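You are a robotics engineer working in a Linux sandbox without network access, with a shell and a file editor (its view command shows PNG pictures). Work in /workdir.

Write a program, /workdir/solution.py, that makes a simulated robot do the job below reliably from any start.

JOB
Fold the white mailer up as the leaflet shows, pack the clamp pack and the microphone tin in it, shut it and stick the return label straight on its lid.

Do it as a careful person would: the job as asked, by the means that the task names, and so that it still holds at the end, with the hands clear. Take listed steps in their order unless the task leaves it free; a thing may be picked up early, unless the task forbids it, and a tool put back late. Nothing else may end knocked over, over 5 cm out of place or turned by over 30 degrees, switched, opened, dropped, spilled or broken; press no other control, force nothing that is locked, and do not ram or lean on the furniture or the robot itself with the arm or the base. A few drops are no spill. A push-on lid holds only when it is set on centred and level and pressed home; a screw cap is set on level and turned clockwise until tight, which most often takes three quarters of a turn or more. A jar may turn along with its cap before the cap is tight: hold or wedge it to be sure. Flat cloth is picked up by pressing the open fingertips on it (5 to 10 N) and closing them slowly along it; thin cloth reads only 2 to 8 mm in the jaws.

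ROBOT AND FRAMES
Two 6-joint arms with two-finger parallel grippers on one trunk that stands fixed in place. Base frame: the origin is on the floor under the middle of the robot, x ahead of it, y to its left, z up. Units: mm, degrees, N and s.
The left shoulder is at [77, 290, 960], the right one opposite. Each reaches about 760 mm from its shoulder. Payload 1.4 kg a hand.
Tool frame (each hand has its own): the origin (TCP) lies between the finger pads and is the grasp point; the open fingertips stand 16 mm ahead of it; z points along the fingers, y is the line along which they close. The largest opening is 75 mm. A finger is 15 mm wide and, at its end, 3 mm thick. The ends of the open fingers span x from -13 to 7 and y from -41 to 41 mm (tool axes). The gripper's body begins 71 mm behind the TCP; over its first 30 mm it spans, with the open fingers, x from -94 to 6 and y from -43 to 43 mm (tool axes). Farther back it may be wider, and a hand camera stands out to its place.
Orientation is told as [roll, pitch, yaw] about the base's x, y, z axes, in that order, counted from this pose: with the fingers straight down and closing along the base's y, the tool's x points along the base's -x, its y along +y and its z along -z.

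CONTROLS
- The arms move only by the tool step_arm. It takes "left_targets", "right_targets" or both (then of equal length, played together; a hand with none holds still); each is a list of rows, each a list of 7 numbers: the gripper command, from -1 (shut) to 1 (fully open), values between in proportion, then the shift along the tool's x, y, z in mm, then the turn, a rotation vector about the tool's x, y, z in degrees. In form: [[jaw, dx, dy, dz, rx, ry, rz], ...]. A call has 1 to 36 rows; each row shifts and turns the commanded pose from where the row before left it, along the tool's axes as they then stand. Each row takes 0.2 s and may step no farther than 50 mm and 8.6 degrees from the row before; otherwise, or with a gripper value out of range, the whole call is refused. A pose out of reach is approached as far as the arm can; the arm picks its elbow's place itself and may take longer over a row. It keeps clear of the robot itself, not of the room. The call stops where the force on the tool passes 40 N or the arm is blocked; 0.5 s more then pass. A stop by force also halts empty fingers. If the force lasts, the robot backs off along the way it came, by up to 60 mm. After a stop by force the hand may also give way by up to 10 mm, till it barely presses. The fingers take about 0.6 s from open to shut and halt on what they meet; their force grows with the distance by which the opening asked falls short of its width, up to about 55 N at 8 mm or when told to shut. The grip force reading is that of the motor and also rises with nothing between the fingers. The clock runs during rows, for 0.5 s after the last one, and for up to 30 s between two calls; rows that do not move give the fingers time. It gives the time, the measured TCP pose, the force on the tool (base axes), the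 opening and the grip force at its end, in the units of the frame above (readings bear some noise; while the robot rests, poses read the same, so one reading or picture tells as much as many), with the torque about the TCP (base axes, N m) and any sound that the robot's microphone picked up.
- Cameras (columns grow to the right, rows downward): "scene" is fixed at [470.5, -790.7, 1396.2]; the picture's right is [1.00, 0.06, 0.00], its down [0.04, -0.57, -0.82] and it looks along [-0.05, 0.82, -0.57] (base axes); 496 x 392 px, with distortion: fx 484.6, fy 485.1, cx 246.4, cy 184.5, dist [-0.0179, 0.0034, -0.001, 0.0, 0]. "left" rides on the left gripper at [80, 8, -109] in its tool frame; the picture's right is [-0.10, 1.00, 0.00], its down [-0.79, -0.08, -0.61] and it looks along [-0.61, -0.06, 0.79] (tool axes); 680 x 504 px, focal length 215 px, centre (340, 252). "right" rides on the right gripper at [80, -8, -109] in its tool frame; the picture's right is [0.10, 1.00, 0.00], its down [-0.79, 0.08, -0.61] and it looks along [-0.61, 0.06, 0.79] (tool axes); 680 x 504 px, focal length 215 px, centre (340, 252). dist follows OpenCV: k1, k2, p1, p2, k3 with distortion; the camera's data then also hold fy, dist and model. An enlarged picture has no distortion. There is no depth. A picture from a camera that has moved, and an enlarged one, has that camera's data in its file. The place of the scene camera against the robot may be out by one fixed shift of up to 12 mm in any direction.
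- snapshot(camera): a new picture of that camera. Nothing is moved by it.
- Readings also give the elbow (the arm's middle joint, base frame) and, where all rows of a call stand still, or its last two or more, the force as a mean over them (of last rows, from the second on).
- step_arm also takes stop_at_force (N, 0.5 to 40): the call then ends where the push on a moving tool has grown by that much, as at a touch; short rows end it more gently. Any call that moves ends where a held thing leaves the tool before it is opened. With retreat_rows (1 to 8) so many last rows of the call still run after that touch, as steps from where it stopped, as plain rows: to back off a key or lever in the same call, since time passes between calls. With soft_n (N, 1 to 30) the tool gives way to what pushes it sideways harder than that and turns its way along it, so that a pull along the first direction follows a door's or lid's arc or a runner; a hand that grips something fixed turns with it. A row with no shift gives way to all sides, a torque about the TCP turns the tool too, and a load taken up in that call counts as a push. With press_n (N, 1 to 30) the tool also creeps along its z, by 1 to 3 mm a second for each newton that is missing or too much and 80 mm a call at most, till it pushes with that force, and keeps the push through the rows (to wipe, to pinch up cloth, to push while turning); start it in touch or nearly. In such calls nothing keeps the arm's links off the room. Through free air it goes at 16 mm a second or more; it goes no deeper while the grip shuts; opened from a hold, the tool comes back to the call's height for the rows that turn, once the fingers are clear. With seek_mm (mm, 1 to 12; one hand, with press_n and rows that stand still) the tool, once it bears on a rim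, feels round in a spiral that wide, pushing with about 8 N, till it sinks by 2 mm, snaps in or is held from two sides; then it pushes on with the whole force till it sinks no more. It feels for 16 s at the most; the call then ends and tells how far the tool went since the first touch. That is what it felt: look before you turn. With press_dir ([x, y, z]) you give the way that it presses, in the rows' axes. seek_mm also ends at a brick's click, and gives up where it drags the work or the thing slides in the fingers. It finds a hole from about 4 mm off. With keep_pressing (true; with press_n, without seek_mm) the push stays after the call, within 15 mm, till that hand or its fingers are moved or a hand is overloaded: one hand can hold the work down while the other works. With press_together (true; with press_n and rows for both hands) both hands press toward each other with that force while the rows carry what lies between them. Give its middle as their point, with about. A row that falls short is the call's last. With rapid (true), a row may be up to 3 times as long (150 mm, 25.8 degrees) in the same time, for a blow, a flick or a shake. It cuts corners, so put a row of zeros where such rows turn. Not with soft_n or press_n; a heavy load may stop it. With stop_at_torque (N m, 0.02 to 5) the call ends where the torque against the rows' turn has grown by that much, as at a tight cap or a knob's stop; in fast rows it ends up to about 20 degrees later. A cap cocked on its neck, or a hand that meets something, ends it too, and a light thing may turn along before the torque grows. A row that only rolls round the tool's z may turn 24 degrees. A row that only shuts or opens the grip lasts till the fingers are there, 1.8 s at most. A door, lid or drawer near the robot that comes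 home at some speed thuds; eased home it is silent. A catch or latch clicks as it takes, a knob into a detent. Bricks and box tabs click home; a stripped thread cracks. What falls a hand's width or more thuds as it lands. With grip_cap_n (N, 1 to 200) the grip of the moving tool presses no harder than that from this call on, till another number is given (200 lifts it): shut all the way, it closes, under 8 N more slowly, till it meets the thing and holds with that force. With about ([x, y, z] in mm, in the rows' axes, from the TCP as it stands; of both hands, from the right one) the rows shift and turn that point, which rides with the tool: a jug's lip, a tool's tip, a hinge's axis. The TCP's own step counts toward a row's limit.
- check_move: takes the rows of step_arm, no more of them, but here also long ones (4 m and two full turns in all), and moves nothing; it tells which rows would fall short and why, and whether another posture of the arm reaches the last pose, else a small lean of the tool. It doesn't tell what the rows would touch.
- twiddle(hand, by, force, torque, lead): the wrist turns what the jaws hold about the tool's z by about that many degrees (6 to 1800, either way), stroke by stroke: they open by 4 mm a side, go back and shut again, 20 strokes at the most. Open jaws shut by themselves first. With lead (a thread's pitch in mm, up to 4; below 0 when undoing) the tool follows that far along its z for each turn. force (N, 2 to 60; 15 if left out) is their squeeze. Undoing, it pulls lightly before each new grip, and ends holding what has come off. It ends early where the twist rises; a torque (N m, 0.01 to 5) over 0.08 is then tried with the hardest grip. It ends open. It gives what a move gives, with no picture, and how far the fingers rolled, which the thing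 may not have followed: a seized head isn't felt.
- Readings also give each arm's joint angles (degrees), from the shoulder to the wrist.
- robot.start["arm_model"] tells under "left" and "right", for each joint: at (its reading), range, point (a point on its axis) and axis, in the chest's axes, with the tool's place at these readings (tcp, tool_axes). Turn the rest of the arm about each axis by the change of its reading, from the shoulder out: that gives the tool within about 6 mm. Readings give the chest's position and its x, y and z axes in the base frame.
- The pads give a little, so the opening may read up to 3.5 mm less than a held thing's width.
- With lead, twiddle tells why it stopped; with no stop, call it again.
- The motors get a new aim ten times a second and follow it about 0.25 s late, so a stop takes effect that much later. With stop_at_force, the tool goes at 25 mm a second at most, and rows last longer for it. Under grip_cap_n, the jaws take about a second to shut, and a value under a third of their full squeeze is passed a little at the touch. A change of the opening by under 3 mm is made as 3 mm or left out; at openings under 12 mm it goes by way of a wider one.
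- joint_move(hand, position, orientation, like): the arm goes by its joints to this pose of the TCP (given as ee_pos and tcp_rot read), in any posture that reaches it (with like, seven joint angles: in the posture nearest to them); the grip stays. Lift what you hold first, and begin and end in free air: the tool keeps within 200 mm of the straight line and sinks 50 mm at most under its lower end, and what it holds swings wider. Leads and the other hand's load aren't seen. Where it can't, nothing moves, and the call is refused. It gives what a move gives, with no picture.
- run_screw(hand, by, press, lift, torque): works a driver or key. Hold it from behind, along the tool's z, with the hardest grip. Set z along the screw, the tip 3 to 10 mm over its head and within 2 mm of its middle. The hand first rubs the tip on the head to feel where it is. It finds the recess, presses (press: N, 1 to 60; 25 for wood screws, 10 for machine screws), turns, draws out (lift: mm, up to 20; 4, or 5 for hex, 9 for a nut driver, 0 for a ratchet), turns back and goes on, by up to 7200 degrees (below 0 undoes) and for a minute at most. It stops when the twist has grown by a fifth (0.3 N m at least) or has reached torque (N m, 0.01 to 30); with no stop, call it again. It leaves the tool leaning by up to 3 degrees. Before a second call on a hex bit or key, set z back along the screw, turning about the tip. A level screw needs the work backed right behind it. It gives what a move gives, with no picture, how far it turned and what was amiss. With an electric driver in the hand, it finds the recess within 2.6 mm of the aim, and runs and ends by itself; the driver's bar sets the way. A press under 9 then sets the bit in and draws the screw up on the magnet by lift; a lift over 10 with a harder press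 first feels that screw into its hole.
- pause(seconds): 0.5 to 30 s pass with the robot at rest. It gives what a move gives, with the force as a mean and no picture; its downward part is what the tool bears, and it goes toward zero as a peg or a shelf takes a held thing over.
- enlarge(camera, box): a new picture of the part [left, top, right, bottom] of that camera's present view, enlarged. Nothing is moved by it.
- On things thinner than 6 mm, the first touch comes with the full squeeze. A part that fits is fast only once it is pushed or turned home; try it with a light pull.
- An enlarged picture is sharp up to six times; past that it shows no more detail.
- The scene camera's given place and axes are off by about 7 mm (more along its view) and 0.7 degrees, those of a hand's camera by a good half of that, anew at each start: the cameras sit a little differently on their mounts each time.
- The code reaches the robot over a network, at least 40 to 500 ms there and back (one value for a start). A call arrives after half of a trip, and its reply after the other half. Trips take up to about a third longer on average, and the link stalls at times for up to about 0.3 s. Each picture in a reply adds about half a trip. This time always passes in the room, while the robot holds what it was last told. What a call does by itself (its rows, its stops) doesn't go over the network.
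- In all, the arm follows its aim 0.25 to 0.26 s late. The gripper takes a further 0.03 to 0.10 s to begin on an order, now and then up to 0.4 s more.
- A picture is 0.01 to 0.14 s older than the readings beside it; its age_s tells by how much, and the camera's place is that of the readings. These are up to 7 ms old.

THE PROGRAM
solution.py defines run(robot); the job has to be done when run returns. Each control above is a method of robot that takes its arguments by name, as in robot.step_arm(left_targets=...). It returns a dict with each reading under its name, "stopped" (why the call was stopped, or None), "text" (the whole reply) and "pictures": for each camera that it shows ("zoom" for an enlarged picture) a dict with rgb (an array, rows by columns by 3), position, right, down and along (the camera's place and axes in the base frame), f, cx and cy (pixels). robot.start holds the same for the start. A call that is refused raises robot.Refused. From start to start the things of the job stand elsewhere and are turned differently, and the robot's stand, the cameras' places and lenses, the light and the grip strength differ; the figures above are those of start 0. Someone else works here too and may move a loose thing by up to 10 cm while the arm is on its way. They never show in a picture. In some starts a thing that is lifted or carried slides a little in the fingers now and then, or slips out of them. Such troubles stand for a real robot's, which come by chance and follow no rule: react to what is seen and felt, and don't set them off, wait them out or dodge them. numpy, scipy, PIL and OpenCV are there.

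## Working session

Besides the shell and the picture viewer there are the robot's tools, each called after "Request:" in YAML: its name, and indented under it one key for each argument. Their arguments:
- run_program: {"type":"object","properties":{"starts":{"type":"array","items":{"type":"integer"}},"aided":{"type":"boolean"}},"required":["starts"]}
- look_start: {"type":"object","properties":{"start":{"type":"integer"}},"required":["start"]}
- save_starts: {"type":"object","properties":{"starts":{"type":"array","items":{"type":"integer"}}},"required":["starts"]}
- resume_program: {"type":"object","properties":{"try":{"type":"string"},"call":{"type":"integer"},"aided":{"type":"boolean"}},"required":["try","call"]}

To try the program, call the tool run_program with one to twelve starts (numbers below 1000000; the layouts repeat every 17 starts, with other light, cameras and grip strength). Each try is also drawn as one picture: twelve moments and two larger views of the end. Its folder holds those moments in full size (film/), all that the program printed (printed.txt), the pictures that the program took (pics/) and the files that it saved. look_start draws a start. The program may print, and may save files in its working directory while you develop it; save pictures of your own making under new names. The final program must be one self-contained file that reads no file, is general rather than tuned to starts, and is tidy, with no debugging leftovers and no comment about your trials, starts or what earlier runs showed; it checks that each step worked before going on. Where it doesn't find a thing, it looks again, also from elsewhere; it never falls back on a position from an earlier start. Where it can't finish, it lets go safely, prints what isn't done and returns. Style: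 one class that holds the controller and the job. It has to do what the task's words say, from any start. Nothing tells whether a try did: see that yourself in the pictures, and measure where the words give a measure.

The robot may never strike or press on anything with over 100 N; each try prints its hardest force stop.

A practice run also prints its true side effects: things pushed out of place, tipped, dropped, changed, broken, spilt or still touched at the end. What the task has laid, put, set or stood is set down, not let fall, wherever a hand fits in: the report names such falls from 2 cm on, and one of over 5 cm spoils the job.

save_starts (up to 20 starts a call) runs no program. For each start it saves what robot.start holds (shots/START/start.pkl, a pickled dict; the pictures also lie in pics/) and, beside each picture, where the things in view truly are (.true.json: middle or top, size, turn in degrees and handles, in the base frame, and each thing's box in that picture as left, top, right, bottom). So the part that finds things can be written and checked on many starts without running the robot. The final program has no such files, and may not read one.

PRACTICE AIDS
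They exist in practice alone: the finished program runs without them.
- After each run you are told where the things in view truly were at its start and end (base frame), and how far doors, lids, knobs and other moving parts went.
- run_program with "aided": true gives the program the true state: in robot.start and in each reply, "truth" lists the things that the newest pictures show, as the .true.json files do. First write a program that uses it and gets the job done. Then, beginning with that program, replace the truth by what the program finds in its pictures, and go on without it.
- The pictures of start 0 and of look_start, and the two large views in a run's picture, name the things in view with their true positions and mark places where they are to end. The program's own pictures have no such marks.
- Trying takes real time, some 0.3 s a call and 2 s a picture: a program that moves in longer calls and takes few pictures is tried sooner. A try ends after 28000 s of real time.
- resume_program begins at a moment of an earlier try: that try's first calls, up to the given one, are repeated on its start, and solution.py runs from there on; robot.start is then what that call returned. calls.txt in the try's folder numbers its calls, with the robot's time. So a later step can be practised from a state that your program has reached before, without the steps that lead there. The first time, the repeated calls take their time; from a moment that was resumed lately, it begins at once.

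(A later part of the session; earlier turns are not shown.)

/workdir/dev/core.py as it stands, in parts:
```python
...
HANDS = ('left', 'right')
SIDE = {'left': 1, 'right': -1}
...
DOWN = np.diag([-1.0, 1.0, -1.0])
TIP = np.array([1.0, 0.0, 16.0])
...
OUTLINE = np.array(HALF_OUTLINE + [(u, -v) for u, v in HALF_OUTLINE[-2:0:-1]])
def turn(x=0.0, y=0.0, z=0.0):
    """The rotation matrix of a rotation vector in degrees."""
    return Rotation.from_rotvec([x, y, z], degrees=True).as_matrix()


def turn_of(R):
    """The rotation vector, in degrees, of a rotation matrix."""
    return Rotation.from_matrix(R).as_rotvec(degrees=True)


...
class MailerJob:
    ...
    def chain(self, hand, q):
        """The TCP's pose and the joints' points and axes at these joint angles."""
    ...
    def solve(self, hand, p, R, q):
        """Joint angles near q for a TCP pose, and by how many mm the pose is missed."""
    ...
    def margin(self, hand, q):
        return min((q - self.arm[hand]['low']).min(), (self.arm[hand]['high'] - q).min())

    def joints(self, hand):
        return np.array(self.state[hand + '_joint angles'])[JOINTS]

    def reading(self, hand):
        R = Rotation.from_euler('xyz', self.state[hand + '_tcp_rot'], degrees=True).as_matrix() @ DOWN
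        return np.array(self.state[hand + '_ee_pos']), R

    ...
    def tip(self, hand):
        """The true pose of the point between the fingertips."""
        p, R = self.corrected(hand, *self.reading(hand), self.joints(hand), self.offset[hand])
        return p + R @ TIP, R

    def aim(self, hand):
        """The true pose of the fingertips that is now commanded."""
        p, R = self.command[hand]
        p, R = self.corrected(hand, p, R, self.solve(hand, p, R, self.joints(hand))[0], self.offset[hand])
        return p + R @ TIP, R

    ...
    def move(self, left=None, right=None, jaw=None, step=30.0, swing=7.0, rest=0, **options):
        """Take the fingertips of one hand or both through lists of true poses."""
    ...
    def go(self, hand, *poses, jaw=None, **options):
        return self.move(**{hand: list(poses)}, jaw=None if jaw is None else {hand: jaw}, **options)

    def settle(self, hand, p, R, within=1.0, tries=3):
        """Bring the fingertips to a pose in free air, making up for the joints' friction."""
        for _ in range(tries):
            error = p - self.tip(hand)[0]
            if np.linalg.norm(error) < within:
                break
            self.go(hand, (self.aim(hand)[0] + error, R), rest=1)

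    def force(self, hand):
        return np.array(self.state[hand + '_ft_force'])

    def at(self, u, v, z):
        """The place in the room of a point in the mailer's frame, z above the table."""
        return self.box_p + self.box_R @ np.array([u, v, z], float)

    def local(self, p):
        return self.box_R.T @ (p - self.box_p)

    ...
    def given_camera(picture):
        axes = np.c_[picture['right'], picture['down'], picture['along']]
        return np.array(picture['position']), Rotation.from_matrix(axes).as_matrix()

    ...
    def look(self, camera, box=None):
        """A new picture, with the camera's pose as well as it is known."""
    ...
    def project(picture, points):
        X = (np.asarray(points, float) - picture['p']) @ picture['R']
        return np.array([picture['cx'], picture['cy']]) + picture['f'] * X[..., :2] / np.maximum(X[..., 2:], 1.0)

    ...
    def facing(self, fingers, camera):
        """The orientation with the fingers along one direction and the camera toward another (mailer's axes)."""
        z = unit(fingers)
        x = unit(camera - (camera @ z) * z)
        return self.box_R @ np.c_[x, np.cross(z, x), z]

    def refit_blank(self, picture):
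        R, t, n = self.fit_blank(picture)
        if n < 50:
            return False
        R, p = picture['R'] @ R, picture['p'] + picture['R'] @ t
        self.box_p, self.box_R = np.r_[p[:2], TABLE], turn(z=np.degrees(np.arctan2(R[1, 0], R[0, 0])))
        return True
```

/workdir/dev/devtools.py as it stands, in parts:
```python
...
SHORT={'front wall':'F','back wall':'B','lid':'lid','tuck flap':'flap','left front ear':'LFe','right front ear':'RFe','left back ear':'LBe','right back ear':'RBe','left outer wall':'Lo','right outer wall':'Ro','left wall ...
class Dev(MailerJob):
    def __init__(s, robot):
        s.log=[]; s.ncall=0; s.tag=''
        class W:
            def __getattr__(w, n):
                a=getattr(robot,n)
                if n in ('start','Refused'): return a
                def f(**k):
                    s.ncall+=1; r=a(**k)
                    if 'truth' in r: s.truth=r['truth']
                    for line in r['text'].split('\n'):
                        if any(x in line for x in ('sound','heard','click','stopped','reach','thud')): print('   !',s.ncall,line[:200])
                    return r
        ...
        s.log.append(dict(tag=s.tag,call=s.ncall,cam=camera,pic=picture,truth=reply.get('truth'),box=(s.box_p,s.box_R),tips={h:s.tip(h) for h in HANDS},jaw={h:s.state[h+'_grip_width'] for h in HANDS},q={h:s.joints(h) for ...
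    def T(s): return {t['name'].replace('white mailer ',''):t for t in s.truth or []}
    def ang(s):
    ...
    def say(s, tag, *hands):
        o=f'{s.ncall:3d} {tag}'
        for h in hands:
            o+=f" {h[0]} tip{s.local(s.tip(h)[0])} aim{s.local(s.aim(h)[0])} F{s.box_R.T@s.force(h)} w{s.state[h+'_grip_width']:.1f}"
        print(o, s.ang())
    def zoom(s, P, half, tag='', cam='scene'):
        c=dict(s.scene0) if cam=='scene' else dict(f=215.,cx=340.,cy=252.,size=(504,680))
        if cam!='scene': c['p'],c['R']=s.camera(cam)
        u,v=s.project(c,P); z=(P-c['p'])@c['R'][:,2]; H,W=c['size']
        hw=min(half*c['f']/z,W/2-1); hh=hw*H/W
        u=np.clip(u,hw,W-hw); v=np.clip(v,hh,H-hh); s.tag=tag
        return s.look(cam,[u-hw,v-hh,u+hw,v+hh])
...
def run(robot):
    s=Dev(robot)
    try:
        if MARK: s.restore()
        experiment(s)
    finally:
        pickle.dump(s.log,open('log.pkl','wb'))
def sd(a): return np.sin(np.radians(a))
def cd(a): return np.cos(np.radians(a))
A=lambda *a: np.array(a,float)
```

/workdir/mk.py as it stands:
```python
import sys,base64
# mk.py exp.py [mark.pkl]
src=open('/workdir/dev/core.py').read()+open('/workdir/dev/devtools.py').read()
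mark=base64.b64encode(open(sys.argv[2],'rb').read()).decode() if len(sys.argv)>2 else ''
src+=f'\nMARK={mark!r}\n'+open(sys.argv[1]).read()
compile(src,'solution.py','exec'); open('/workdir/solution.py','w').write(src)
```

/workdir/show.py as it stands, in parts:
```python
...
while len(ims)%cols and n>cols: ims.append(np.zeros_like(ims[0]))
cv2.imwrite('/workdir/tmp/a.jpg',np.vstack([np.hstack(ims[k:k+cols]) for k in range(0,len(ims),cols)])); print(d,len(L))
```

```bash
cd /workdir; python3 - <<'E'
import re
t=open('dev/devtools.py').read()
t=t.replace("    def T(s):","""    def move(s,*a,**k):
        ok=k.pop('ok',False); r=super().move(*a,**k)
        if r and not ok and not (k.get('stop_at_force') or k.get('stop_at_torque')): s.say('ABORT',*HANDS); raise RuntimeError(r)
        return r
    def T(s):""")
t=t.replace("        experiment(s)\n    finally:","        experiment(s)\n    except RuntimeError as e:\n        import traceback; print('ERR',e,[f'{f.name}:{f.lineno}' for f in traceback.extract_tb(e.__traceback__)][1:])\n    finally:")
t=t.replace("""o+=f" {h[0]} tip{s.local(s.tip(h)[0])} aim{s.local(s.aim(h)[0])} F{s.box_R.T@s.force(h)} w{s.state[h+'_grip_width']:.1f}\"""",
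"""f=lambda a,d=0:','.join(f'{x:.{d}f}' for x in a); t=s.local(s.tip(h)[0])
            o+=f" {h[0].upper()}({f(t,1)}) d({f(s.local(s.aim(h)[0])-t)}) F({f(s.box_R.T@s.force(h))}) w{s.state[h+'_grip_width']:.0f}\"""")
t=t.replace("""o+=f" | box {m['centre']} {m['yaw']+90:.0f} tilt {m['tilt']}\"""","""c=s.local(np.array(m['centre'])); o+=f" |box {c[0]:.0f},{c[1]:.0f},{c[2]:.0f} y{(m['yaw']+90-turn_of(s.box_R)[2]+90)%180-90:.0f} t{m['tilt']}\"""")
open('dev/devtools.py','w').write(t)
E
cat > dev/e9.py <<'E'
def experiment(s):
    lean,jaw=15,30
    R={h:s.facing([0.15,-SIDE[h]*sd(lean),-cd(lean)],A(-1,0,0)) for h in HANDS}
    def both(v,z,u=-25,**k):
        P={}
        for h in HANDS:
            y=R[h][:,1]; o=y*jaw/2*np.sign(y@s.box_R[:,1])*-SIDE[h]
            P[h]=[(s.at(u,SIDE[h]*v,z)+o,R[h])]
        s.move(**P,jaw={h:jaw for h in HANDS},**k)
    both(212,120); both(212,20,rest=1)
    s.say('above',*HANDS)
    both(212,-6,step=4); s.say('down',*HANDS)
    both(195,-4,step=4); s.say('in',*HANDS)
    both(172,-4,step=4); s.say('push',*HANDS)
    s.zoom(s.at(0,0,20),260,'push')
    for v,z in ((172,5),(172,12),(170,20),(165,30),(155,45),(140,55)):
        both(v,z,step=4); s.say(f'z{z}',*HANDS)
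    s.zoom(s.at(0,0,20),260,'up')
    both(230,55,step=10,rest=2); s.say('off',*HANDS)
    s.zoom(s.at(0,0,20),260,'off')
E
python3 mk.py dev/e9.py tmp/cal0.pkl
```

```text
(no output)
```

Request:
resume_program:
  try: "009_start0"
  call: 35
  aided: true

```text
start 0: the program ran to its end; ended at 78 s after 15 calls; force stops 0; side effects: none; picture: runs/013_start0/film.png
truly, at the start (base frame, mm): white mailer middle [432.0, -7.0, 741.0], turned -121.0 degrees; clamp pack middle [454.0, 276.0, 752.0], turned -25.0 degrees; white mailer inside top [435.0, -9.0, 743.0], turned -121.0 degrees; microphone tin middle [500.0, 360.0, 752.0], turned -29.0 degrees; return label middle [460.0, -315.0, 815.0], turned -101.0 degrees; white mailer left front ear middle [417.0, 122.0, 741.0], turned to -0.0 degrees (shut 90.0, open 0.0); white mailer front wall middle [364.0, 35.0, 741.0], turned to 0.0 degrees (shut 90.0, open 0.0); white mailer right front ear middle [312.0, -54.0, 741.0], turned to -0.0 degrees (shut 90.0, open 0.0); white mailer right wall top middle [358.0, -130.0, 741.0], turned to -0.0 degrees (shut 90.0, open 0.0); white mailer right inner wall middle [342.0, -156.0, 741.0], turned to -0.0 degrees (shut 90.0, open 0.0); white mailer left outer wall middle [490.0, 89.0, 741.0], turned to -0.0 degrees (shut 90.0, open 0.0); white mailer right outer wall middle [374.0, -103.0, 741.0], turned to -0.0 degrees (shut 90.0, open 0.0); white mailer left wall top middle [506.0, 117.0, 741.0], turned to -0.0 degrees (shut 90.0, open 0.0); white mailer left inner wall middle [522.0, 143.0, 741.0], turned to -0.0 degrees (shut 90.0, open 0.0); white mailer right back ear middle [446.0, -135.0, 741.0], turned to 0.0 degrees (shut 90.0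, open 0.0); loan tray middle [477.0, 318.0, 744.0], turned -29.0 degrees
truly, at the end (base frame, mm): white mailer middle [432.0, -2.0, 742.0], turned -124.0 degrees; clamp pack middle [454.0, 276.0, 752.0], turned -25.0 degrees; white mailer inside top [435.0, -4.0, 743.0], turned -124.0 degrees; microphone tin middle [500.0, 360.0, 752.0], turned -29.0 degrees; return label middle [460.0, -315.0, 815.0], turned -101.0 degrees; white mailer right inner wall middle [334.0, -147.0, 742.0], turned to 0.0 degrees (shut 90.0, open 0.0); white mailer left inner wall middle [530.0, 143.0, 742.0], turned to -0.2 degrees (shut 90.0, open 0.0); white mailer right wall top middle [351.0, -121.0, 742.0], turned to -0.1 degrees (shut 90.0, open 0.0); white mailer left wall top middle [513.0, 117.0, 742.0], turned to -0.4 degrees (shut 90.0, open 0.0); white mailer left outer wall middle [495.0, 91.0, 742.0], turned to 0.4 degrees (shut 90.0, open 0.0); white mailer right outer wall middle [369.0, -95.0, 742.0], turned to 0.1 degrees (shut 90.0, open 0.0); white mailer left front ear middle [424.0, 127.0, 742.0], turned to 0.1 degrees (shut 90.0, open 0.0); loan tray middle [477.0, 318.0, 744.0], turned -29.0 degrees; white mailer right front ear middle [310.0, -43.0, 742.0], turned to 0.0 degrees (shut 90.0, open 0.0); white mailer right back ear middle [440.0, -131.0, 742.0], turned to 0.1 degrees (shut 90.0, open 0.0); white mailer left back ear middle [554.0, 39.0, 742.0], turned to 0.0 degrees (shut 90.0, open 0.0)
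truly, parts that move: white mailer left front ear turns from 90 (shut) to 0 (open) degrees: -0 at the start, -0 to 0.1 on the way, 0.1 at the end; white mailer front wall turns from 90 (shut) to 0 (open) degrees: 0 at the start, 0 to 0 on the way, 0 at the end; white mailer right front ear turns from 90 (shut) to 0 (open) degrees: -0 at the start, -0 to -0 on the way, 0 at the end; white mailer right wall top turns from 90 (shut) to 0 (open) degrees: -0 at the start, -0.1 to 9.2 on the way, -0.1 at the end; white mailer right inner wall turns from 90 (shut) to 0 (open) degrees: -0 at the start, -0 to 8.7 on the way, 0 at the end; white mailer left outer wall turns from 90 (shut) to 0 (open) degrees: -0 at the start, -0 to 7.3 on the way, 0.4 at the end; white mailer right outer wall turns from 90 (shut) to 0 (open) degrees: -0 at the start, -0 to 5.3 on the way, 0.1 at the end; white mailer left wall top turns from 90 (shut) to 0 (open) degrees: -0 at the start, -0.4 to 13.4 on the way, -0.4 at the end
 37 above L(-22.6,198.7,29.5) d(-2,-1,-6) F(-1,-1,1) w30 R(-24.2,-194.6,28.0) d(-1,-3,-4) F(1,-1,1) w30  |box -1,6,1 y1 t0
 38 down L(-22.6,199.2,6.1) d(-2,-2,-8) F(-0,-1,3) w30 R(-24.3,-196.5,4.1) d(-1,-1,-6) F(-1,-2,7) w30  |box -1,6,1 y1 t0
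 39 in L(-22.0,196.8,5.9) d(-3,-16,-6) F(5,6,2) w30 R(-25.7,-194.5,3.2) d(1,14,-3) F(0,-9,12) w30  |box -1,6,1 y1 t0
 40 push L(-19.9,177.9,5.4) d(-5,-20,-6) F(5,5,2) w30 R(-25.9,-192.9,1.8) d(1,35,-2) F(1,-10,16) w31  |box 0,-1,2 y1 t0
 42 z5 L(-20.2,177.3,6.0) d(-5,-20,3) F(4,4,-1) w30 R(-25.9,-192.9,2.4) d(1,35,7) F(2,-7,7) w31  |box 0,-1,2 y1 t0
 43 z12 L(-20.6,178.4,8.5) d(-4,-21,7) F(5,4,-1) w30 R(-30.4,-191.7,2.8) d(5,34,13) F(-1,-6,-0) w30 Lo=1 |box -2,1,2 y1 t0
 44 z20 L(-21.5,177.9,16.4) d(-4,-22,8) F(7,5,-2) w30 R(-34.1,-191.6,8.8) d(9,36,15) F(1,-4,-3) w30 Lo=3 Ro=2 Lt=2 Rt=1 Li=2 |box -5,1,2 y-0 t0
 45 z30 L(-20.4,176.2,27.6) d(-5,-26,6) F(2,5,-1) w30 R(-34.8,-189.7,18.8) d(10,39,15) F(1,-4,-2) w30 Lo=5 Ro=4 Lt=6 Rt=4 Li=5 Ri=3 |box -4,1,2 y-0 t0
 46 z45 L(-17.7,170.2,46.2) d(-7,-30,3) F(5,6,-0) w30 R(-38.4,-184.0,31.2) d(13,44,18) F(-1,-5,-3) w30 Lo=7 Ro=5 Lt=13 Rt=9 Li=13 Ri=9 |box -5,2,2 y-1 t0
 47 z55 L(-24.7,129.1,52.5) d(-0,-4,6) F(4,1,-0) w30 R(-24.3,-129.5,54.9) d(-1,4,4) F(-0,-2,-1) w30  |box -4,10,2 y-2 t0
 49 off L(-25.4,215.2,63.3) d(0,0,-4) F(-5,-3,-0) w30 R(-26.0,-216.5,57.5) d(1,1,1) F(1,2,-1) w30  |box -4,10,2 y-2 t0
```

```bash
cd /workdir
cat > dev/e10.py <<'E'
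def experiment(s):
    h='right'; v=-45
    R0=s.facing([sd(4),0.1,-1],A(0,-1,0))
    s.go(h,(s.at(-81,v,60),R0),jaw=75,rest=1)
    s.refit_blank(s.look(h))
    p=s.at(-79,v,12); s.go(h,(p,R0),rest=1); s.settle(h,p,R0); s.say('above',h)
    b=s.aim(h)[0]-s.tip(h)[0]; b[2]=0
    s.go(h,(s.at(-79,v,-22)+b*0.5,R0),step=4); s.say('down',h)
    s.go(h,s.aim(h),jaw=0,rest=8,grip_cap_n=10); s.say('pinch',h); print(s.state[h+'_grasp_force'])
    s.zoom(s.at(-60,-20,20),120,'pinch')
    w=s.state[h+'_grip_width']; c=s.local(s.tip(h)[0]); lead=A(c[0]+w/2,v,3)
    for t in (10,20,30,40,50):
        M=turn(y=t); R=s.box_R@M@s.box_R.T@R0
        s.go(h,(s.at(*(lead+M@A(-w/2,0,0)+A(0,0,-25))),R),step=4,swing=3); s.say(f't{t}',h); print('   lean',turn_of(s.box_R.T@s.tip(h)[1]@R0.T@s.box_R))
    s.zoom(s.at(-60,-20,20),120,'up')
    s.go(h,s.aim(h),jaw=75,rest=2); s.say('open',h)
    s.go(h,(s.tip(h)[0]+s.box_R@A(40,0,50),R),step=10,rest=3); s.say('off',h)
    s.zoom(s.at(-60,-20,20),120,'off'); s.say('off',h)
    s.mark('f')
E
python3 mk.py dev/e10.py tmp/cal0.pkl
```

```text
(no output)
```

Request:
resume_program:
  try: "009_start0"
  call: 35
  aided: true

```text
start 0: the program ran to its end; ended at 85 s after 16 calls; force stops 0; side effects: ml box front is still touched; picture: runs/014_start0/film.png
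truly, at the start (base frame, mm): white mailer middle [432.0, -7.0, 741.0], turned -121.0 degrees; clamp pack middle [454.0, 276.0, 752.0], turned -25.0 degrees; white mailer inside top [435.0, -9.0, 743.0], turned -121.0 degrees; microphone tin middle [500.0, 360.0, 752.0], turned -29.0 degrees; return label middle [460.0, -315.0, 815.0], turned -101.0 degrees; white mailer left front ear middle [417.0, 122.0, 741.0], turned to -0.0 degrees (shut 90.0, open 0.0); white mailer front wall middle [364.0, 35.0, 741.0], turned to 0.0 degrees (shut 90.0, open 0.0); white mailer right front ear middle [312.0, -54.0, 741.0], turned to -0.0 degrees (shut 90.0, open 0.0); white mailer right wall top middle [358.0, -130.0, 741.0], turned to -0.0 degrees (shut 90.0, open 0.0); white mailer right inner wall middle [342.0, -156.0, 741.0], turned to -0.0 degrees (shut 90.0, open 0.0); white mailer left outer wall middle [490.0, 89.0, 741.0], turned to -0.0 degrees (shut 90.0, open 0.0); white mailer right outer wall middle [374.0, -103.0, 741.0], turned to -0.0 degrees (shut 90.0, open 0.0); white mailer left wall top middle [506.0, 117.0, 741.0], turned to -0.0 degrees (shut 90.0, open 0.0); white mailer left inner wall middle [522.0, 143.0, 741.0], turned to -0.0 degrees (shut 90.0, open 0.0); white mailer right back ear middle [446.0, -135.0, 741.0], turned to 0.0 degrees (shut 90.0, open 0.0); loan tray middle [477.0, 318.0, 744.0], turned -29.0 degrees
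truly, at the end (base frame, mm): white mailer middle [426.0, -2.0, 742.0], turned -123.0 degrees; clamp pack middle [454.0, 276.0, 752.0], turned -25.0 degrees; white mailer inside top [429.0, -4.0, 743.0], turned -123.0 degrees; microphone tin middle [500.0, 360.0, 752.0], turned -29.0 degrees; return label middle [460.0, -315.0, 815.0], turned -101.0 degrees; white mailer front wall middle [359.0, 41.0, 741.0], turned to -0.0 degrees (shut 90.0, open 0.0); white mailer right front ear middle [304.0, -46.0, 742.0], turned to 0.0 degrees (shut 90.0, open 0.0); white mailer right outer wall middle [365.0, -96.0, 742.0], turned to 0.0 degrees (shut 90.0, open 0.0); white mailer right wall top middle [348.0, -123.0, 742.0], turned to -0.0 degrees (shut 90.0, open 0.0); white mailer left front ear middle [415.0, 127.0, 742.0], turned to 0.0 degrees (shut 90.0, open 0.0); white mailer right inner wall middle [331.0, -149.0, 742.0], turned to -0.0 degrees (shut 90.0, open 0.0); white mailer back wall middle [493.0, -45.0, 742.0], turned to -0.0 degrees (shut 90.0, open 0.0); white mailer right back ear middle [437.0, -130.0, 742.0], turned to 0.0 degrees (shut 90.0, open 0.0); white mailer left outer wall middle [486.0, 92.0, 742.0], turned to 0.0 degrees (shut 90.0, open 0.0); white mailer left wall top middle [503.0, 119.0, 742.0], turned to 0.0 degrees (shut 90.0, open 0.0); white mailer left back ear middle [547.0, 42.0, 742.0], turned to 0.0 degrees (shut 90.0, open 0.0)
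truly, parts that move: white mailer left front ear turns from 90 (shut) to 0 (open) degrees: -0 at the start, -0 to -0 on the way, 0 at the end; white mailer front wall turns from 90 (shut) to 0 (open) degrees: 0 at the start, 0 to 7.1 on the way, -0 at the end; white mailer right front ear turns from 90 (shut) to 0 (open) degrees: -0 at the start, -0 to -0 on the way, 0 at the end; white mailer right wall top turns from 90 (shut) to 0 (open) degrees: -0 at the start, -0 to -0 on the way, -0 at the end; white mailer right inner wall turns from 90 (shut) to 0 (open) degrees: -0 at the start, -0 to -0 on the way, -0 at the end; white mailer left outer wall turns from 90 (shut) to 0 (open) degrees: -0 at the start, -0 to -0 on the way, 0 at the end; white mailer right outer wall turns from 90 (shut) to 0 (open) degrees: -0 at the start, -0 to -0 on the way, 0 at the end; white mailer left wall top turns from 90 (shut) to 0 (open) degrees: -0 at the start, -0 to -0 on the way, 0 at the end
 41 above R(-78.4,-45.4,11.1) d(2,-1,-3) F(-0,-0,1) w75  |box 0,5,1 y1 t0
 42 down R(-79.0,-44.1,3.8) d(1,-1,-26) F(-1,-5,13) w75  |box 0,5,1 y1 t0
 43 pinch R(-85.4,-43.0,2.8) d(8,-2,-25) F(-2,-0,11) w44  |box -1,6,2 y1 t0
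7.5
 45 t10 R(-86.1,-42.8,6.7) d(1,-2,-25) F(-3,-4,11) w44 F=7 |box -1,6,1 y1 t0
   lean [0.3 8.9 0.3]
 46 t20 R(-80.6,-39.5,5.8) d(-3,-6,-20) F(1,3,8) w11  |box -5,7,2 y-0 t0
   lean [ 0.9 19.5 -0.4]
 47 t30 R(-79.7,-38.7,4.8) d(-3,-6,-16) F(1,-2,5) w0  |box -7,6,2 y-1 t0
   lean [ 1.6 29.5 -0.3]
 48 t40 R(-79.7,-40.1,5.5) d(-1,-5,-13) F(-1,-4,5) w0  |box -7,6,2 y-1 t0
   lean [ 1.4 40.  -0.4]
 49 t50 R(-79.0,-41.2,6.6) d(1,-4,-12) F(-1,-3,3) w0  |box -7,6,2 y-1 t0
   lean [ 1.2 50.1 -0.4]
 51 open R(-98.3,-38.8,34.6) d(21,-6,-40) F(0,3,7) w74  |box -7,6,2 y-1 t0
ERR a pose is out of reach ['experiment:428', 'go:164', 'move:367', 'move:143']
```

```bash
cd /workdir; python3 - <<'E'
t=open('dev/devtools.py').read()
t=t.replace("r=super().move(*a,**k)\n","r=super().move(*a,**k)\n        HIST.append(dict(call=s.ncall,r=r,cmd=dict(s.command),state={k:v for k,v in s.state.items() if k not in ('pictures','truth')}))\n")
t=t.replace("class Dev(","HIST=[]\nclass Dev(")
t=t.replace("pickle.dump(s.log,open('log.pkl','wb'))","pickle.dump(s.log,open('log.pkl','wb')); pickle.dump((HIST,s.arm),open('hist.pkl','wb'))")
open('dev/devtools.py','w').write(t)
E
cat > dev/e10.py <<'E'
def experiment(s):
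    h='right'; v=-45
    R0=s.facing([sd(3),0.1,-1],A(0,-1,0))
    s.go(h,(s.at(-81,v,60),R0),jaw=75,rest=1)
    s.refit_blank(s.look(h))
    p=s.at(-77,v,12); s.go(h,(p,R0),rest=1); s.settle(h,p,R0); s.say('above',h)
    b=s.aim(h)[0]-s.tip(h)[0]; b[2]=0
    s.go(h,(s.at(-77,v,-10)+b*0.5,R0),step=4); s.say('down',h)
    s.go(h,(s.at(-77,v,-50),R0),step=8); s.say('down',h)
    s.go(h,s.aim(h),jaw=64,rest=2); s.say('pinch',h); print(s.state[h+'_grasp_force'])
    s.zoom(s.at(-60,-20,20),120,'pinch')
    w=s.state[h+'_grip_width']; c=s.local(s.tip(h)[0]); lead=A(c[0]+w/2,v,3)
    for t,j in ((10,64),(20,61),(30,61),(40,58),(50,58)):
        M=turn(y=t); R=s.box_R@M@s.box_R.T@R0
        s.go(h,(s.at(*(lead+M@A(-j/2,0,0)+A(0,0,-55-t/3))),R),step=4,swing=3,jaw=j); s.say(f't{t}',h); print('   lean',turn_of(s.box_R.T@s.tip(h)[1]@R0.T@s.box_R),s.state[h+'_grasp_force'])
    s.zoom(s.at(-60,-20,20),120,'up')
    s.go(h,s.tip(h),step=10); 
    s.go(h,s.aim(h),jaw=75,rest=2); s.say('open',h)
    s.go(h,(s.tip(h)[0]+s.box_R@A(0,0,70),R0),step=10,rest=3); s.say('off',h)
    s.zoom(s.at(-60,-20,20),120,'off'); s.say('off',h)
    s.mark('f')
E
python3 mk.py dev/e10.py tmp/cal0.pkl
```

```text
(no output)
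```

Request:
resume_program:
  try: "009_start0"
  call: 35
  aided: true

```text
start 0: the program ran to its end; ended at 82 s after 18 calls; force stops 0; side effects: none; picture: runs/015_start0/film.png
truly, at the start (base frame, mm): white mailer middle [432.0, -7.0, 741.0], turned -121.0 degrees; clamp pack middle [454.0, 276.0, 752.0], turned -25.0 degrees; white mailer inside top [435.0, -9.0, 743.0], turned -121.0 degrees; microphone tin middle [500.0, 360.0, 752.0], turned -29.0 degrees; return label middle [460.0, -315.0, 815.0], turned -101.0 degrees; white mailer left front ear middle [417.0, 122.0, 741.0], turned to -0.0 degrees (shut 90.0, open 0.0); white mailer front wall middle [364.0, 35.0, 741.0], turned to 0.0 degrees (shut 90.0, open 0.0); white mailer right front ear middle [312.0, -54.0, 741.0], turned to -0.0 degrees (shut 90.0, open 0.0); white mailer right wall top middle [358.0, -130.0, 741.0], turned to -0.0 degrees (shut 90.0, open 0.0); white mailer right inner wall middle [342.0, -156.0, 741.0], turned to -0.0 degrees (shut 90.0, open 0.0); white mailer left outer wall middle [490.0, 89.0, 741.0], turned to -0.0 degrees (shut 90.0, open 0.0); white mailer right outer wall middle [374.0, -103.0, 741.0], turned to -0.0 degrees (shut 90.0, open 0.0); white mailer left wall top middle [506.0, 117.0, 741.0], turned to -0.0 degrees (shut 90.0, open 0.0); white mailer left inner wall middle [522.0, 143.0, 741.0], turned to -0.0 degrees (shut 90.0, open 0.0); white mailer right back ear middle [446.0, -135.0, 741.0], turned to 0.0 degrees (shut 90.0, open 0.0); loan tray middle [477.0, 318.0, 744.0], turned -29.0 degrees
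truly, at the end (base frame, mm): white mailer middle [430.0, -5.0, 742.0], turned -122.0 degrees; clamp pack middle [454.0, 276.0, 752.0], turned -25.0 degrees; white mailer inside top [434.0, -7.0, 743.0], turned -122.0 degrees; microphone tin middle [500.0, 360.0, 752.0], turned -29.0 degrees; return label middle [460.0, -315.0, 815.0], turned -101.0 degrees; white mailer front wall middle [362.0, 36.0, 745.0], turned to 6.7 degrees (shut 90.0, open 0.0); white mailer right front ear middle [310.0, -51.0, 745.0], turned to 0.0 degrees (shut 90.0, open 0.0); white mailer right outer wall middle [372.0, -101.0, 742.0], turned to 0.0 degrees (shut 90.0, open 0.0); white mailer right wall top middle [355.0, -128.0, 742.0], turned to -0.0 degrees (shut 90.0, open 0.0); white mailer left front ear middle [417.0, 123.0, 745.0], turned to 0.0 degrees (shut 90.0, open 0.0); white mailer right inner wall middle [339.0, -154.0, 742.0], turned to -0.0 degrees (shut 90.0, open 0.0); white mailer back wall middle [499.0, -47.0, 742.0], turned to -0.0 degrees (shut 90.0, open 0.0); white mailer right back ear middle [444.0, -133.0, 742.0], turned to 0.0 degrees (shut 90.0, open 0.0); white mailer left outer wall middle [489.0, 90.0, 742.0], turned to 0.0 degrees (shut 90.0, open 0.0); white mailer left wall top middle [505.0, 118.0, 742.0], turned to 0.0 degrees (shut 90.0, open 0.0); white mailer left back ear middle [551.0, 41.0, 742.0], turned to 0.0 degrees (shut 90.0, open 0.0)
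truly, parts that move: white mailer left front ear turns from 90 (shut) to 0 (open) degrees: -0 at the start, -0 to -0 on the way, 0 at the end; white mailer front wall turns from 90 (shut) to 0 (open) degrees: 0 at the start, 0 to 20.4 on the way, 6.7 at the end; white mailer right front ear turns from 90 (shut) to 0 (open) degrees: -0 at the start, -0 to -0 on the way, 0 at the end; white mailer right wall top turns from 90 (shut) to 0 (open) degrees: -0 at the start, -0 to -0 on the way, -0 at the end; white mailer right inner wall turns from 90 (shut) to 0 (open) degrees: -0 at the start, -0 to -0 on the way, -0 at the end; white mailer left outer wall turns from 90 (shut) to 0 (open) degrees: -0 at the start, -0 to -0 on the way, 0 at the end; white mailer right outer wall turns from 90 (shut) to 0 (open) degrees: -0 at the start, -0 to -0 on the way, 0 at the end; white mailer left wall top turns from 90 (shut) to 0 (open) degrees: -0 at the start, -0 to -0 on the way, 0 at the end
 39 above R(-77.5,-45.6,11.8) d(4,-1,-5) F(-1,-2,2) w75  |box 0,5,1 y1 t0
 40 down R(-77.8,-47.4,3.6) d(3,2,-14) F(-1,-5,7) w75  |box 0,5,1 y1 t0
 41 down R(-80.0,-47.0,1.0) d(3,2,-51) F(0,-6,24) w75  |box 0,5,1 y1 t0
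 42 pinch R(-79.6,-46.2,1.0) d(3,1,-51) F(-1,-4,25) w64  |box -3,6,2 y1 t0
3.4
 44 t10 R(-78.3,-46.7,4.3) d(-1,2,-54) F(-4,-5,24) w64 F=8 |box -3,6,1 y1 t0
   lean [-1.3  7.9  0.1] 2.2
 45 t20 R(-76.5,-46.5,10.1) d(1,2,-58) F(-2,-5,24) w63 F=20 |box -3,6,1 y1 t0
   lean [-1.3 18.9  0. ] 11.0
 46 t30 R(-74.3,-43.9,16.6) d(1,-1,-63) F(0,-5,22) w60 F=7 |box -3,6,1 y1 t0
   lean [-0.8 32.5 -3.6] 0.0
 47 t40 R(-69.7,-42.9,20.5) d(0,-2,-67) F(3,-5,21) w56 F=7 |box -3,6,1 y-0 t0
   lean [-0.6 43.9 -4.8] 0.0
 48 t50 R(-65.6,-42.3,24.1) d(-0,-3,-71) F(3,-5,19) w56 F=7 |box -3,6,1 y-0 t0
   lean [-0.8 54.8 -6.1] 0.0
 51 open R(-69.2,-41.6,37.0) d(4,-1,-13) F(4,4,4) w75 F=7 |box -3,6,1 y-0 t0
 52 off R(-69.7,-43.1,101.5) d(0,2,5) F(2,4,0) w75 F=7 |box -3,6,2 y-0 t0
 53 off R(-69.7,-43.1,101.5) d(0,2,5) F(2,4,0) w75 F=7 |box -3,6,2 y-0 t0
MARK f call 53
```

```bash
cd /workdir
cat > tmp/t.py <<'E'
import sys,pickle,numpy as np
exec(open('/workdir/dev/core.py').read())
np.set_printoptions(precision=2,suppress=True,linewidth=200)
H,arm=pickle.load(open('/workdir/runs/015_start0/hist.pkl','rb'))
s=MailerJob.__new__(MailerJob); s.arm=arm
h='right'
for e in H:
    s.state=e['state']; q=s.joints(h); p,R=s.reading(h)
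    p0,R0,pts,ax=s.chain(h,q)
    pc,Rc=e['cmd'][h]
    qr=s.solve(h,p,R,q)[0]; qc=s.solve(h,pc,Rc,q)[0]
    F=np.array(s.state[h+'_ft_force']); T=np.array(s.state[h+'_torque'])
    tau=np.cross(ax,(p0-pts)/1000)@F+ax@T
    print(e['call'],'dq',qc-qr,'tau',tau,'k',-tau/np.radians(qc-qr), (p-p0).round(1))
print(q)
E
python3 tmp/t.py
```

```text
36 dq [-0.09  1.36 -1.21 -0.09  0.31 -0.5 ] tau [-0.17  0.4   1.28  0.97  0.05  0.01] k [-104.66  -17.05   60.47  602.46   -8.9     0.76] [-0.2 -0.  -0.1]
38 dq [-0.32  0.91 -0.37  0.03  0.29 -0.44] tau [ 0.2  -0.81 -0.59 -0.09 -0.13  0.07] k [ 34.89  51.02 -90.58 187.3   24.64   9.63] [-0.3  0.2 -0.3]
39 dq [-0.39  0.96 -0.52  0.03  0.32 -0.3 ] tau [ 0.06 -0.38  0.36  0.52 -0.08  0.12] k [    8.81    22.57    39.68 -1014.47    13.85    23.02] [-0.3  0.3 -0.2]
40 dq [-0.21  2.08 -0.24 -1.97  0.25 -0.11] tau [ 0.11 -1.63  0.65  1.39 -0.15  0.03] k [ 29.58  44.98 156.31  40.56  34.39  16.92] [-0.4  0.3 -0.2]
41 dq [-0.1   6.42  1.65 -9.24  0.64  0.21] tau [-0.42 -7.6  -1.89  2.24 -0.28 -0.04] k [-238.63   67.89   65.78   13.85   24.73   10.07] [-0.3 -0.3  0.1]
42 dq [-0.1   6.28  1.92 -9.36  0.53  0.11] tau [ 0.23 -8.49 -2.86  1.78 -0.14 -0.08] k [130.86  77.51  85.44  10.86  15.45  40.16] [0.2 0.2 0. ]
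44 dq [-0.9   6.84  1.45 -8.98 -2.42 -0.56] tau [ 1.05 -8.31 -2.46  1.98  0.35  0.22] k [67.06 69.6  97.01 12.64  8.2  22.22] [-0.3  0.2  0.3]
45 dq [-0.59  7.08  1.65 -9.53 -1.4  -0.34] tau [ 0.61 -8.17 -2.41  2.12  0.04  0.09] k [59.61 66.06 83.47 12.77  1.59 14.53] [-0.3  0.1  0.1]
46 dq [  0.87   6.19   2.75 -10.37   1.86  -2.41] tau [-0.51 -7.65 -2.12  2.37 -0.52  0.51] k [33.75 70.82 44.06 13.12 16.07 12.01] [-0.1 -0.   0.1]
47 dq [  1.31   5.89   2.46 -10.34   3.1   -2.79] tau [-1.67 -7.58 -2.17  2.45 -0.63  0.56] k [73.05 73.79 50.5  13.6  11.58 11.46] [0.4 0.2 0.5]
48 dq [  1.5    5.69   1.68 -10.3    3.83  -3.15] tau [-1.59 -6.72 -1.8   2.46 -0.73  0.58] k [60.84 67.67 61.35 13.7  10.96 10.49] [-0.4 -0.  -0.7]
50 dq [ 0.37  0.48 -0.24 -0.81  0.71 -0.1 ] tau [-0.2  -0.56  0.01  0.37 -0.03  0.02] k [30.91 67.01  1.33 25.94  2.13 10.76] [-0.  -0.3 -0.3]
51 dq [ 0.3   0.51  0.25 -2.07  2.17 -0.62] tau [-1.19 -2.48 -1.82 -0.44 -0.46  0.05] k [231.22 280.46 420.71 -12.28  12.03   5.04] [-0.3  0.1 -0.1]
52 dq [ 0.24 -0.88  0.14 -0.15  0.72  0.55] tau [-0.52 -0.47 -1.29 -0.98  0.22 -0.11] k [ 121.87  -30.96  527.3  -382.26  -17.51   11.37] [-0.4  0.1 -0.2]
[47.8 38.5 80.1 54.8 91.1 -9.3]
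```

```bash
cd /workdir; cat > tmp/t.py <<'E'
import sys,pickle,numpy as np
exec(open('/workdir/dev/core.py').read())
np.set_printoptions(precision=1,suppress=True,linewidth=200)
H,arm=pickle.load(open('/workdir/runs/015_start0/hist.pkl','rb'))
s=MailerJob.__new__(MailerJob); s.arm=arm
h='right'
for k in ('at','low','high','point','axis','tcp'): print(k,arm[h][k].tolist() if k in('point','axis') else arm[h][k])
q0=np.array([47.8,38.5,80.1,54.8,91.1,-9.3])
arm[h]['low'][5]=-400; arm[h]['high'][5]=400
print('max lean of body toward: +x, +x+y, +y, -x+y, -x, -x-y, -y, +x-y')
for z in (745,800):
 for x in (280,330,380,430,480):
  for y in (-170,-80,0,80):
    out=[]
    for az in range(0,360,45):
        best=None; q=q0
        for lean in range(90,-41,-5):
            p=np.array([x,y,z],float)
            away=p-arm[h]['point'][0]
            R=turn(*(lean*np.array([-np.sin(np.radians(az)),np.cos(np.radians(az)),0])))@turn(z=np.degrees(np.arctan2(away[1],away[0])))@DOWN
            q,m=s.solve(h,p-R@TIP,R,q0)
            if m<0.5 and s.margin(h,q)>1: best=lean; break
        out.append(best)
    print(z,x,y,out)
E
python3 tmp/t.py
```

```text
at [41.7 12.3 83.8 83.6 90.3 41.4]
low [-148.  -88.    2.  -88.    2. -118.]
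high [173. 118. 175.  88. 178. 118.]
point [[60.2, -300.0, 919.0], [75.10000000000001, -286.7, 959.9], [117.10000000000001, -249.3, 1217.8], [303.8, -83.1, 1251.6], [333.59999999999997, -56.5, 1177.8], [304.4, -82.8, 1142.3]]
axis [[0.0, 0.0, 1.0], [-0.664971868960113, 0.7468684044004636, 0.0], [-0.664971868960113, 0.7468684044004636, 0.0], [-0.664971868960113, 0.7468684044004636, 0.0], [-0.7468107392156454, -0.6650095629062723, -0.006000086281861104], [0.007699771127704794, 0.0003999881105301192, -0.9999702763252979]]
tcp [ 261.4  -82.9 1011. ]
max lean of body toward: +x, +x+y, +y, -x+y, -x, -x-y, -y, +x-y
745 280 -170 [50, 45, 60, 80, 65, 45, 85, 65]
745 280 -80 [40, 35, 40, 70, 80, 55, 80, 70]
745 280 0 [35, 25, 25, 55, 85, 60, 75, 75]
745 280 80 [20, 10, 10, 30, 85, 70, 75, 75]
745 330 -170 [40, 40, 55, 85, 65, 60, 85, 60]
745 330 -80 [35, 25, 35, 70, 75, 60, 85, 60]
745 330 0 [25, 15, 20, 55, 85, 65, 80, 65]
745 330 80 [5, 5, 5, 20, 90, 70, 80, 60]
745 380 -170 [30, 30, 50, 85, 65, 65, 85, 50]
745 380 -80 [25, 20, 30, 75, 75, 65, 85, 50]
745 380 0 [15, 10, 15, 55, 85, 70, 85, 50]
745 380 80 [-5, -5, -5, None, 90, 75, 85, None]
745 430 -170 [20, 20, 40, 85, 65, 70, 80, 35]
745 430 -80 [15, 10, 20, 75, 75, 70, 85, 35]
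745 430 0 [0, 0, 5, 45, 85, 70, 85, 15]
745 430 80 [-15, -10, -15, None, 90, 80, 90, None]
745 480 -170 [10, 10, 25, 90, 70, 75, 80, 20]
745 480 -80 [0, 0, 5, 80, 80, 75, 90, 10]
745 480 0 [-10, -10, -15, None, 85, 75, 90, None]
745 480 80 [-25, -20, -30, None, 90, 80, 90, None]
800 280 -170 [45, 40, 55, 80, 70, 50, 85, 65]
800 280 -80 [40, 30, 40, 70, 85, 60, 85, 70]
800 280 0 [30, 20, 25, 50, 85, 70, 80, 70]
800 280 80 [15, 5, 10, 25, 90, 75, 80, 75]
800 330 -170 [35, 35, 50, 80, 70, 65, 85, 55]
800 330 -80 [30, 25, 35, 70, 80, 65, 85, 60]
800 330 0 [20, 15, 20, 55, 85, 70, 85, 60]
800 330 80 [5, 0, 0, 15, 90, 75, 85, 60]
800 380 -170 [25, 25, 45, 85, 70, 70, 85, 45]
800 380 -80 [20, 15, 25, 75, 80, 70, 85, 45]
800 380 0 [10, 5, 10, 50, 85, 75, 85, 45]
800 380 80 [-5, -5, -5, None, 90, 80, 85, None]
800 430 -170 [15, 15, 35, 85, 70, 75, 80, 30]
800 430 -80 [10, 10, 15, 75, 80, 75, 90, 30]
800 430 0 [0, 0, 0, 40, 85, 75, 90, 10]
800 430 80 [-20, -15, -20, None, 90, 80, 90, None]
800 480 -170 [5, 10, 20, 90, 75, 80, 80, 15]
800 480 -80 [0, 0, 0, 80, 80, 80, 90, 5]
800 480 0 [-10, -10, -15, None, 90, 80, 90, None]
800 480 80 [-30, -20, -30, None, 90, 85, 90, None]
```

```bash
cd /workdir; cat dev/common.py | head -50; cat > tmp/t.py <<'E'
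import sys,pickle,json,glob,numpy as np
exec(open('/workdir/dev/core.py').read())
ims=[]
for n in range(17):
    st=pickle.load(open(f'/workdir/shots/{n}/start.pkl','rb'))
    T={}
    for f in glob.glob(f'/workdir/shots/{n}/pics/*.true.json'):
        d=json.load(open(f))
        for t in (d if isinstance(d,list) else d['things']): T[t['name']]=t
    c=st['pictures']['scene']; c['p'],c['R']=MailerJob.given_camera(c)
    k=3.0; X,Y=np.meshgrid(np.arange(850,50,-k),np.arange(550,-550,-k),indexing='ij')
    uv=MailerJob.project(c,np.dstack([X,Y,np.full_like(X,740)]))
    im=cv2.remap(c['rgb'][...,::-1].copy(),uv[...,0].astype('f4'),uv[...,1].astype('f4'),1)
    P=lambda p:np.int32(np.round(np.c_[(550-p[:,1])/k,(850-p[:,0])/k]))
    def poly(pts,c,yaw,col): cv2.polylines(im,[P(pts@turn(z=yaw)[:2,:2].T+c[:2])],True,col,1)
    rect=lambda a,b:np.array([[a,b],[-a,b],[-a,-b],[a,-b]])/2
    m=T['white mailer']; poly(OUTLINE,m['centre'],m['yaw']+90,(255,0,0))
    poly(OUTLINE,[390,0],0,(0,255,0))
    if 'loan tray' in T: t=T['loan tray']; poly(rect(110,200),t['centre'],t['yaw'],(0,255,255))
    if 'return label' in T: t=T['return label']; poly(rect(120,118)+[0,41],t['centre'],t['yaw'],(255,0,255))
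    cv2.putText(im,f"{n} {m['centre'][0]:.0f},{m['centre'][1]:.0f},{m['yaw']+90:.0f}",(3,14),0,0.5,(255,255,255),1)
    ims.append(im)
while len(ims)%5: ims.append(ims[0]*0)
cv2.imwrite('/workdir/tmp/a.jpg',np.vstack([np.hstack(ims[i:i+5]) for i in range(0,len(ims),5)]))
E
python3 tmp/t.py
```

```text
import json,glob,sys,os
exec(open('/workdir/dev/base.py').read()); exec(open('/workdir/dev/kin.py').read())
S0=pickle.load(open('/workdir/shots/0/start.pkl','rb'))
ARMS={h:Arm(S0['arm_model'][h],np.array([0,0,960.])) for h in ('left','right')}
def proj(c,P):
    d=np.asarray(P,float)-c['position']; z=d@c['along']
    x=(d@c['right'])/z; y=(d@c['down'])/z
    if 'dist' in c:
        k1,k2,p1,p2,k3=c['dist']; r2=x*x+y*y; g=1+k1*r2+k2*r2**2+k3*r2**3
        x,y=x*g+2*p1*x*y+p2*(r2+2*x*x), y*g+p1*(r2+2*y*y)+2*p2*x*y
    return np.stack([c['cx']+c['f']*x,c['cy']+c.get('fy',c['f'])*y],-1)
def rect(c,o,ex,ey,w,h):
    g=np.stack(np.meshgrid(np.arange(w),np.arange(h)),-1)
    P=np.array(o)+g[...,:1]*np.array(ex)+g[...,1:]*np.array(ey)
    uv=proj(c,P).astype(np.float32)-0.5
    return cv2.remap(c['rgb'],uv[...,0],uv[...,1],cv2.INTER_CUBIC)
def imw(n,im): cv2.imwrite('/workdir/tmp/'+n,im[...,::-1])
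```

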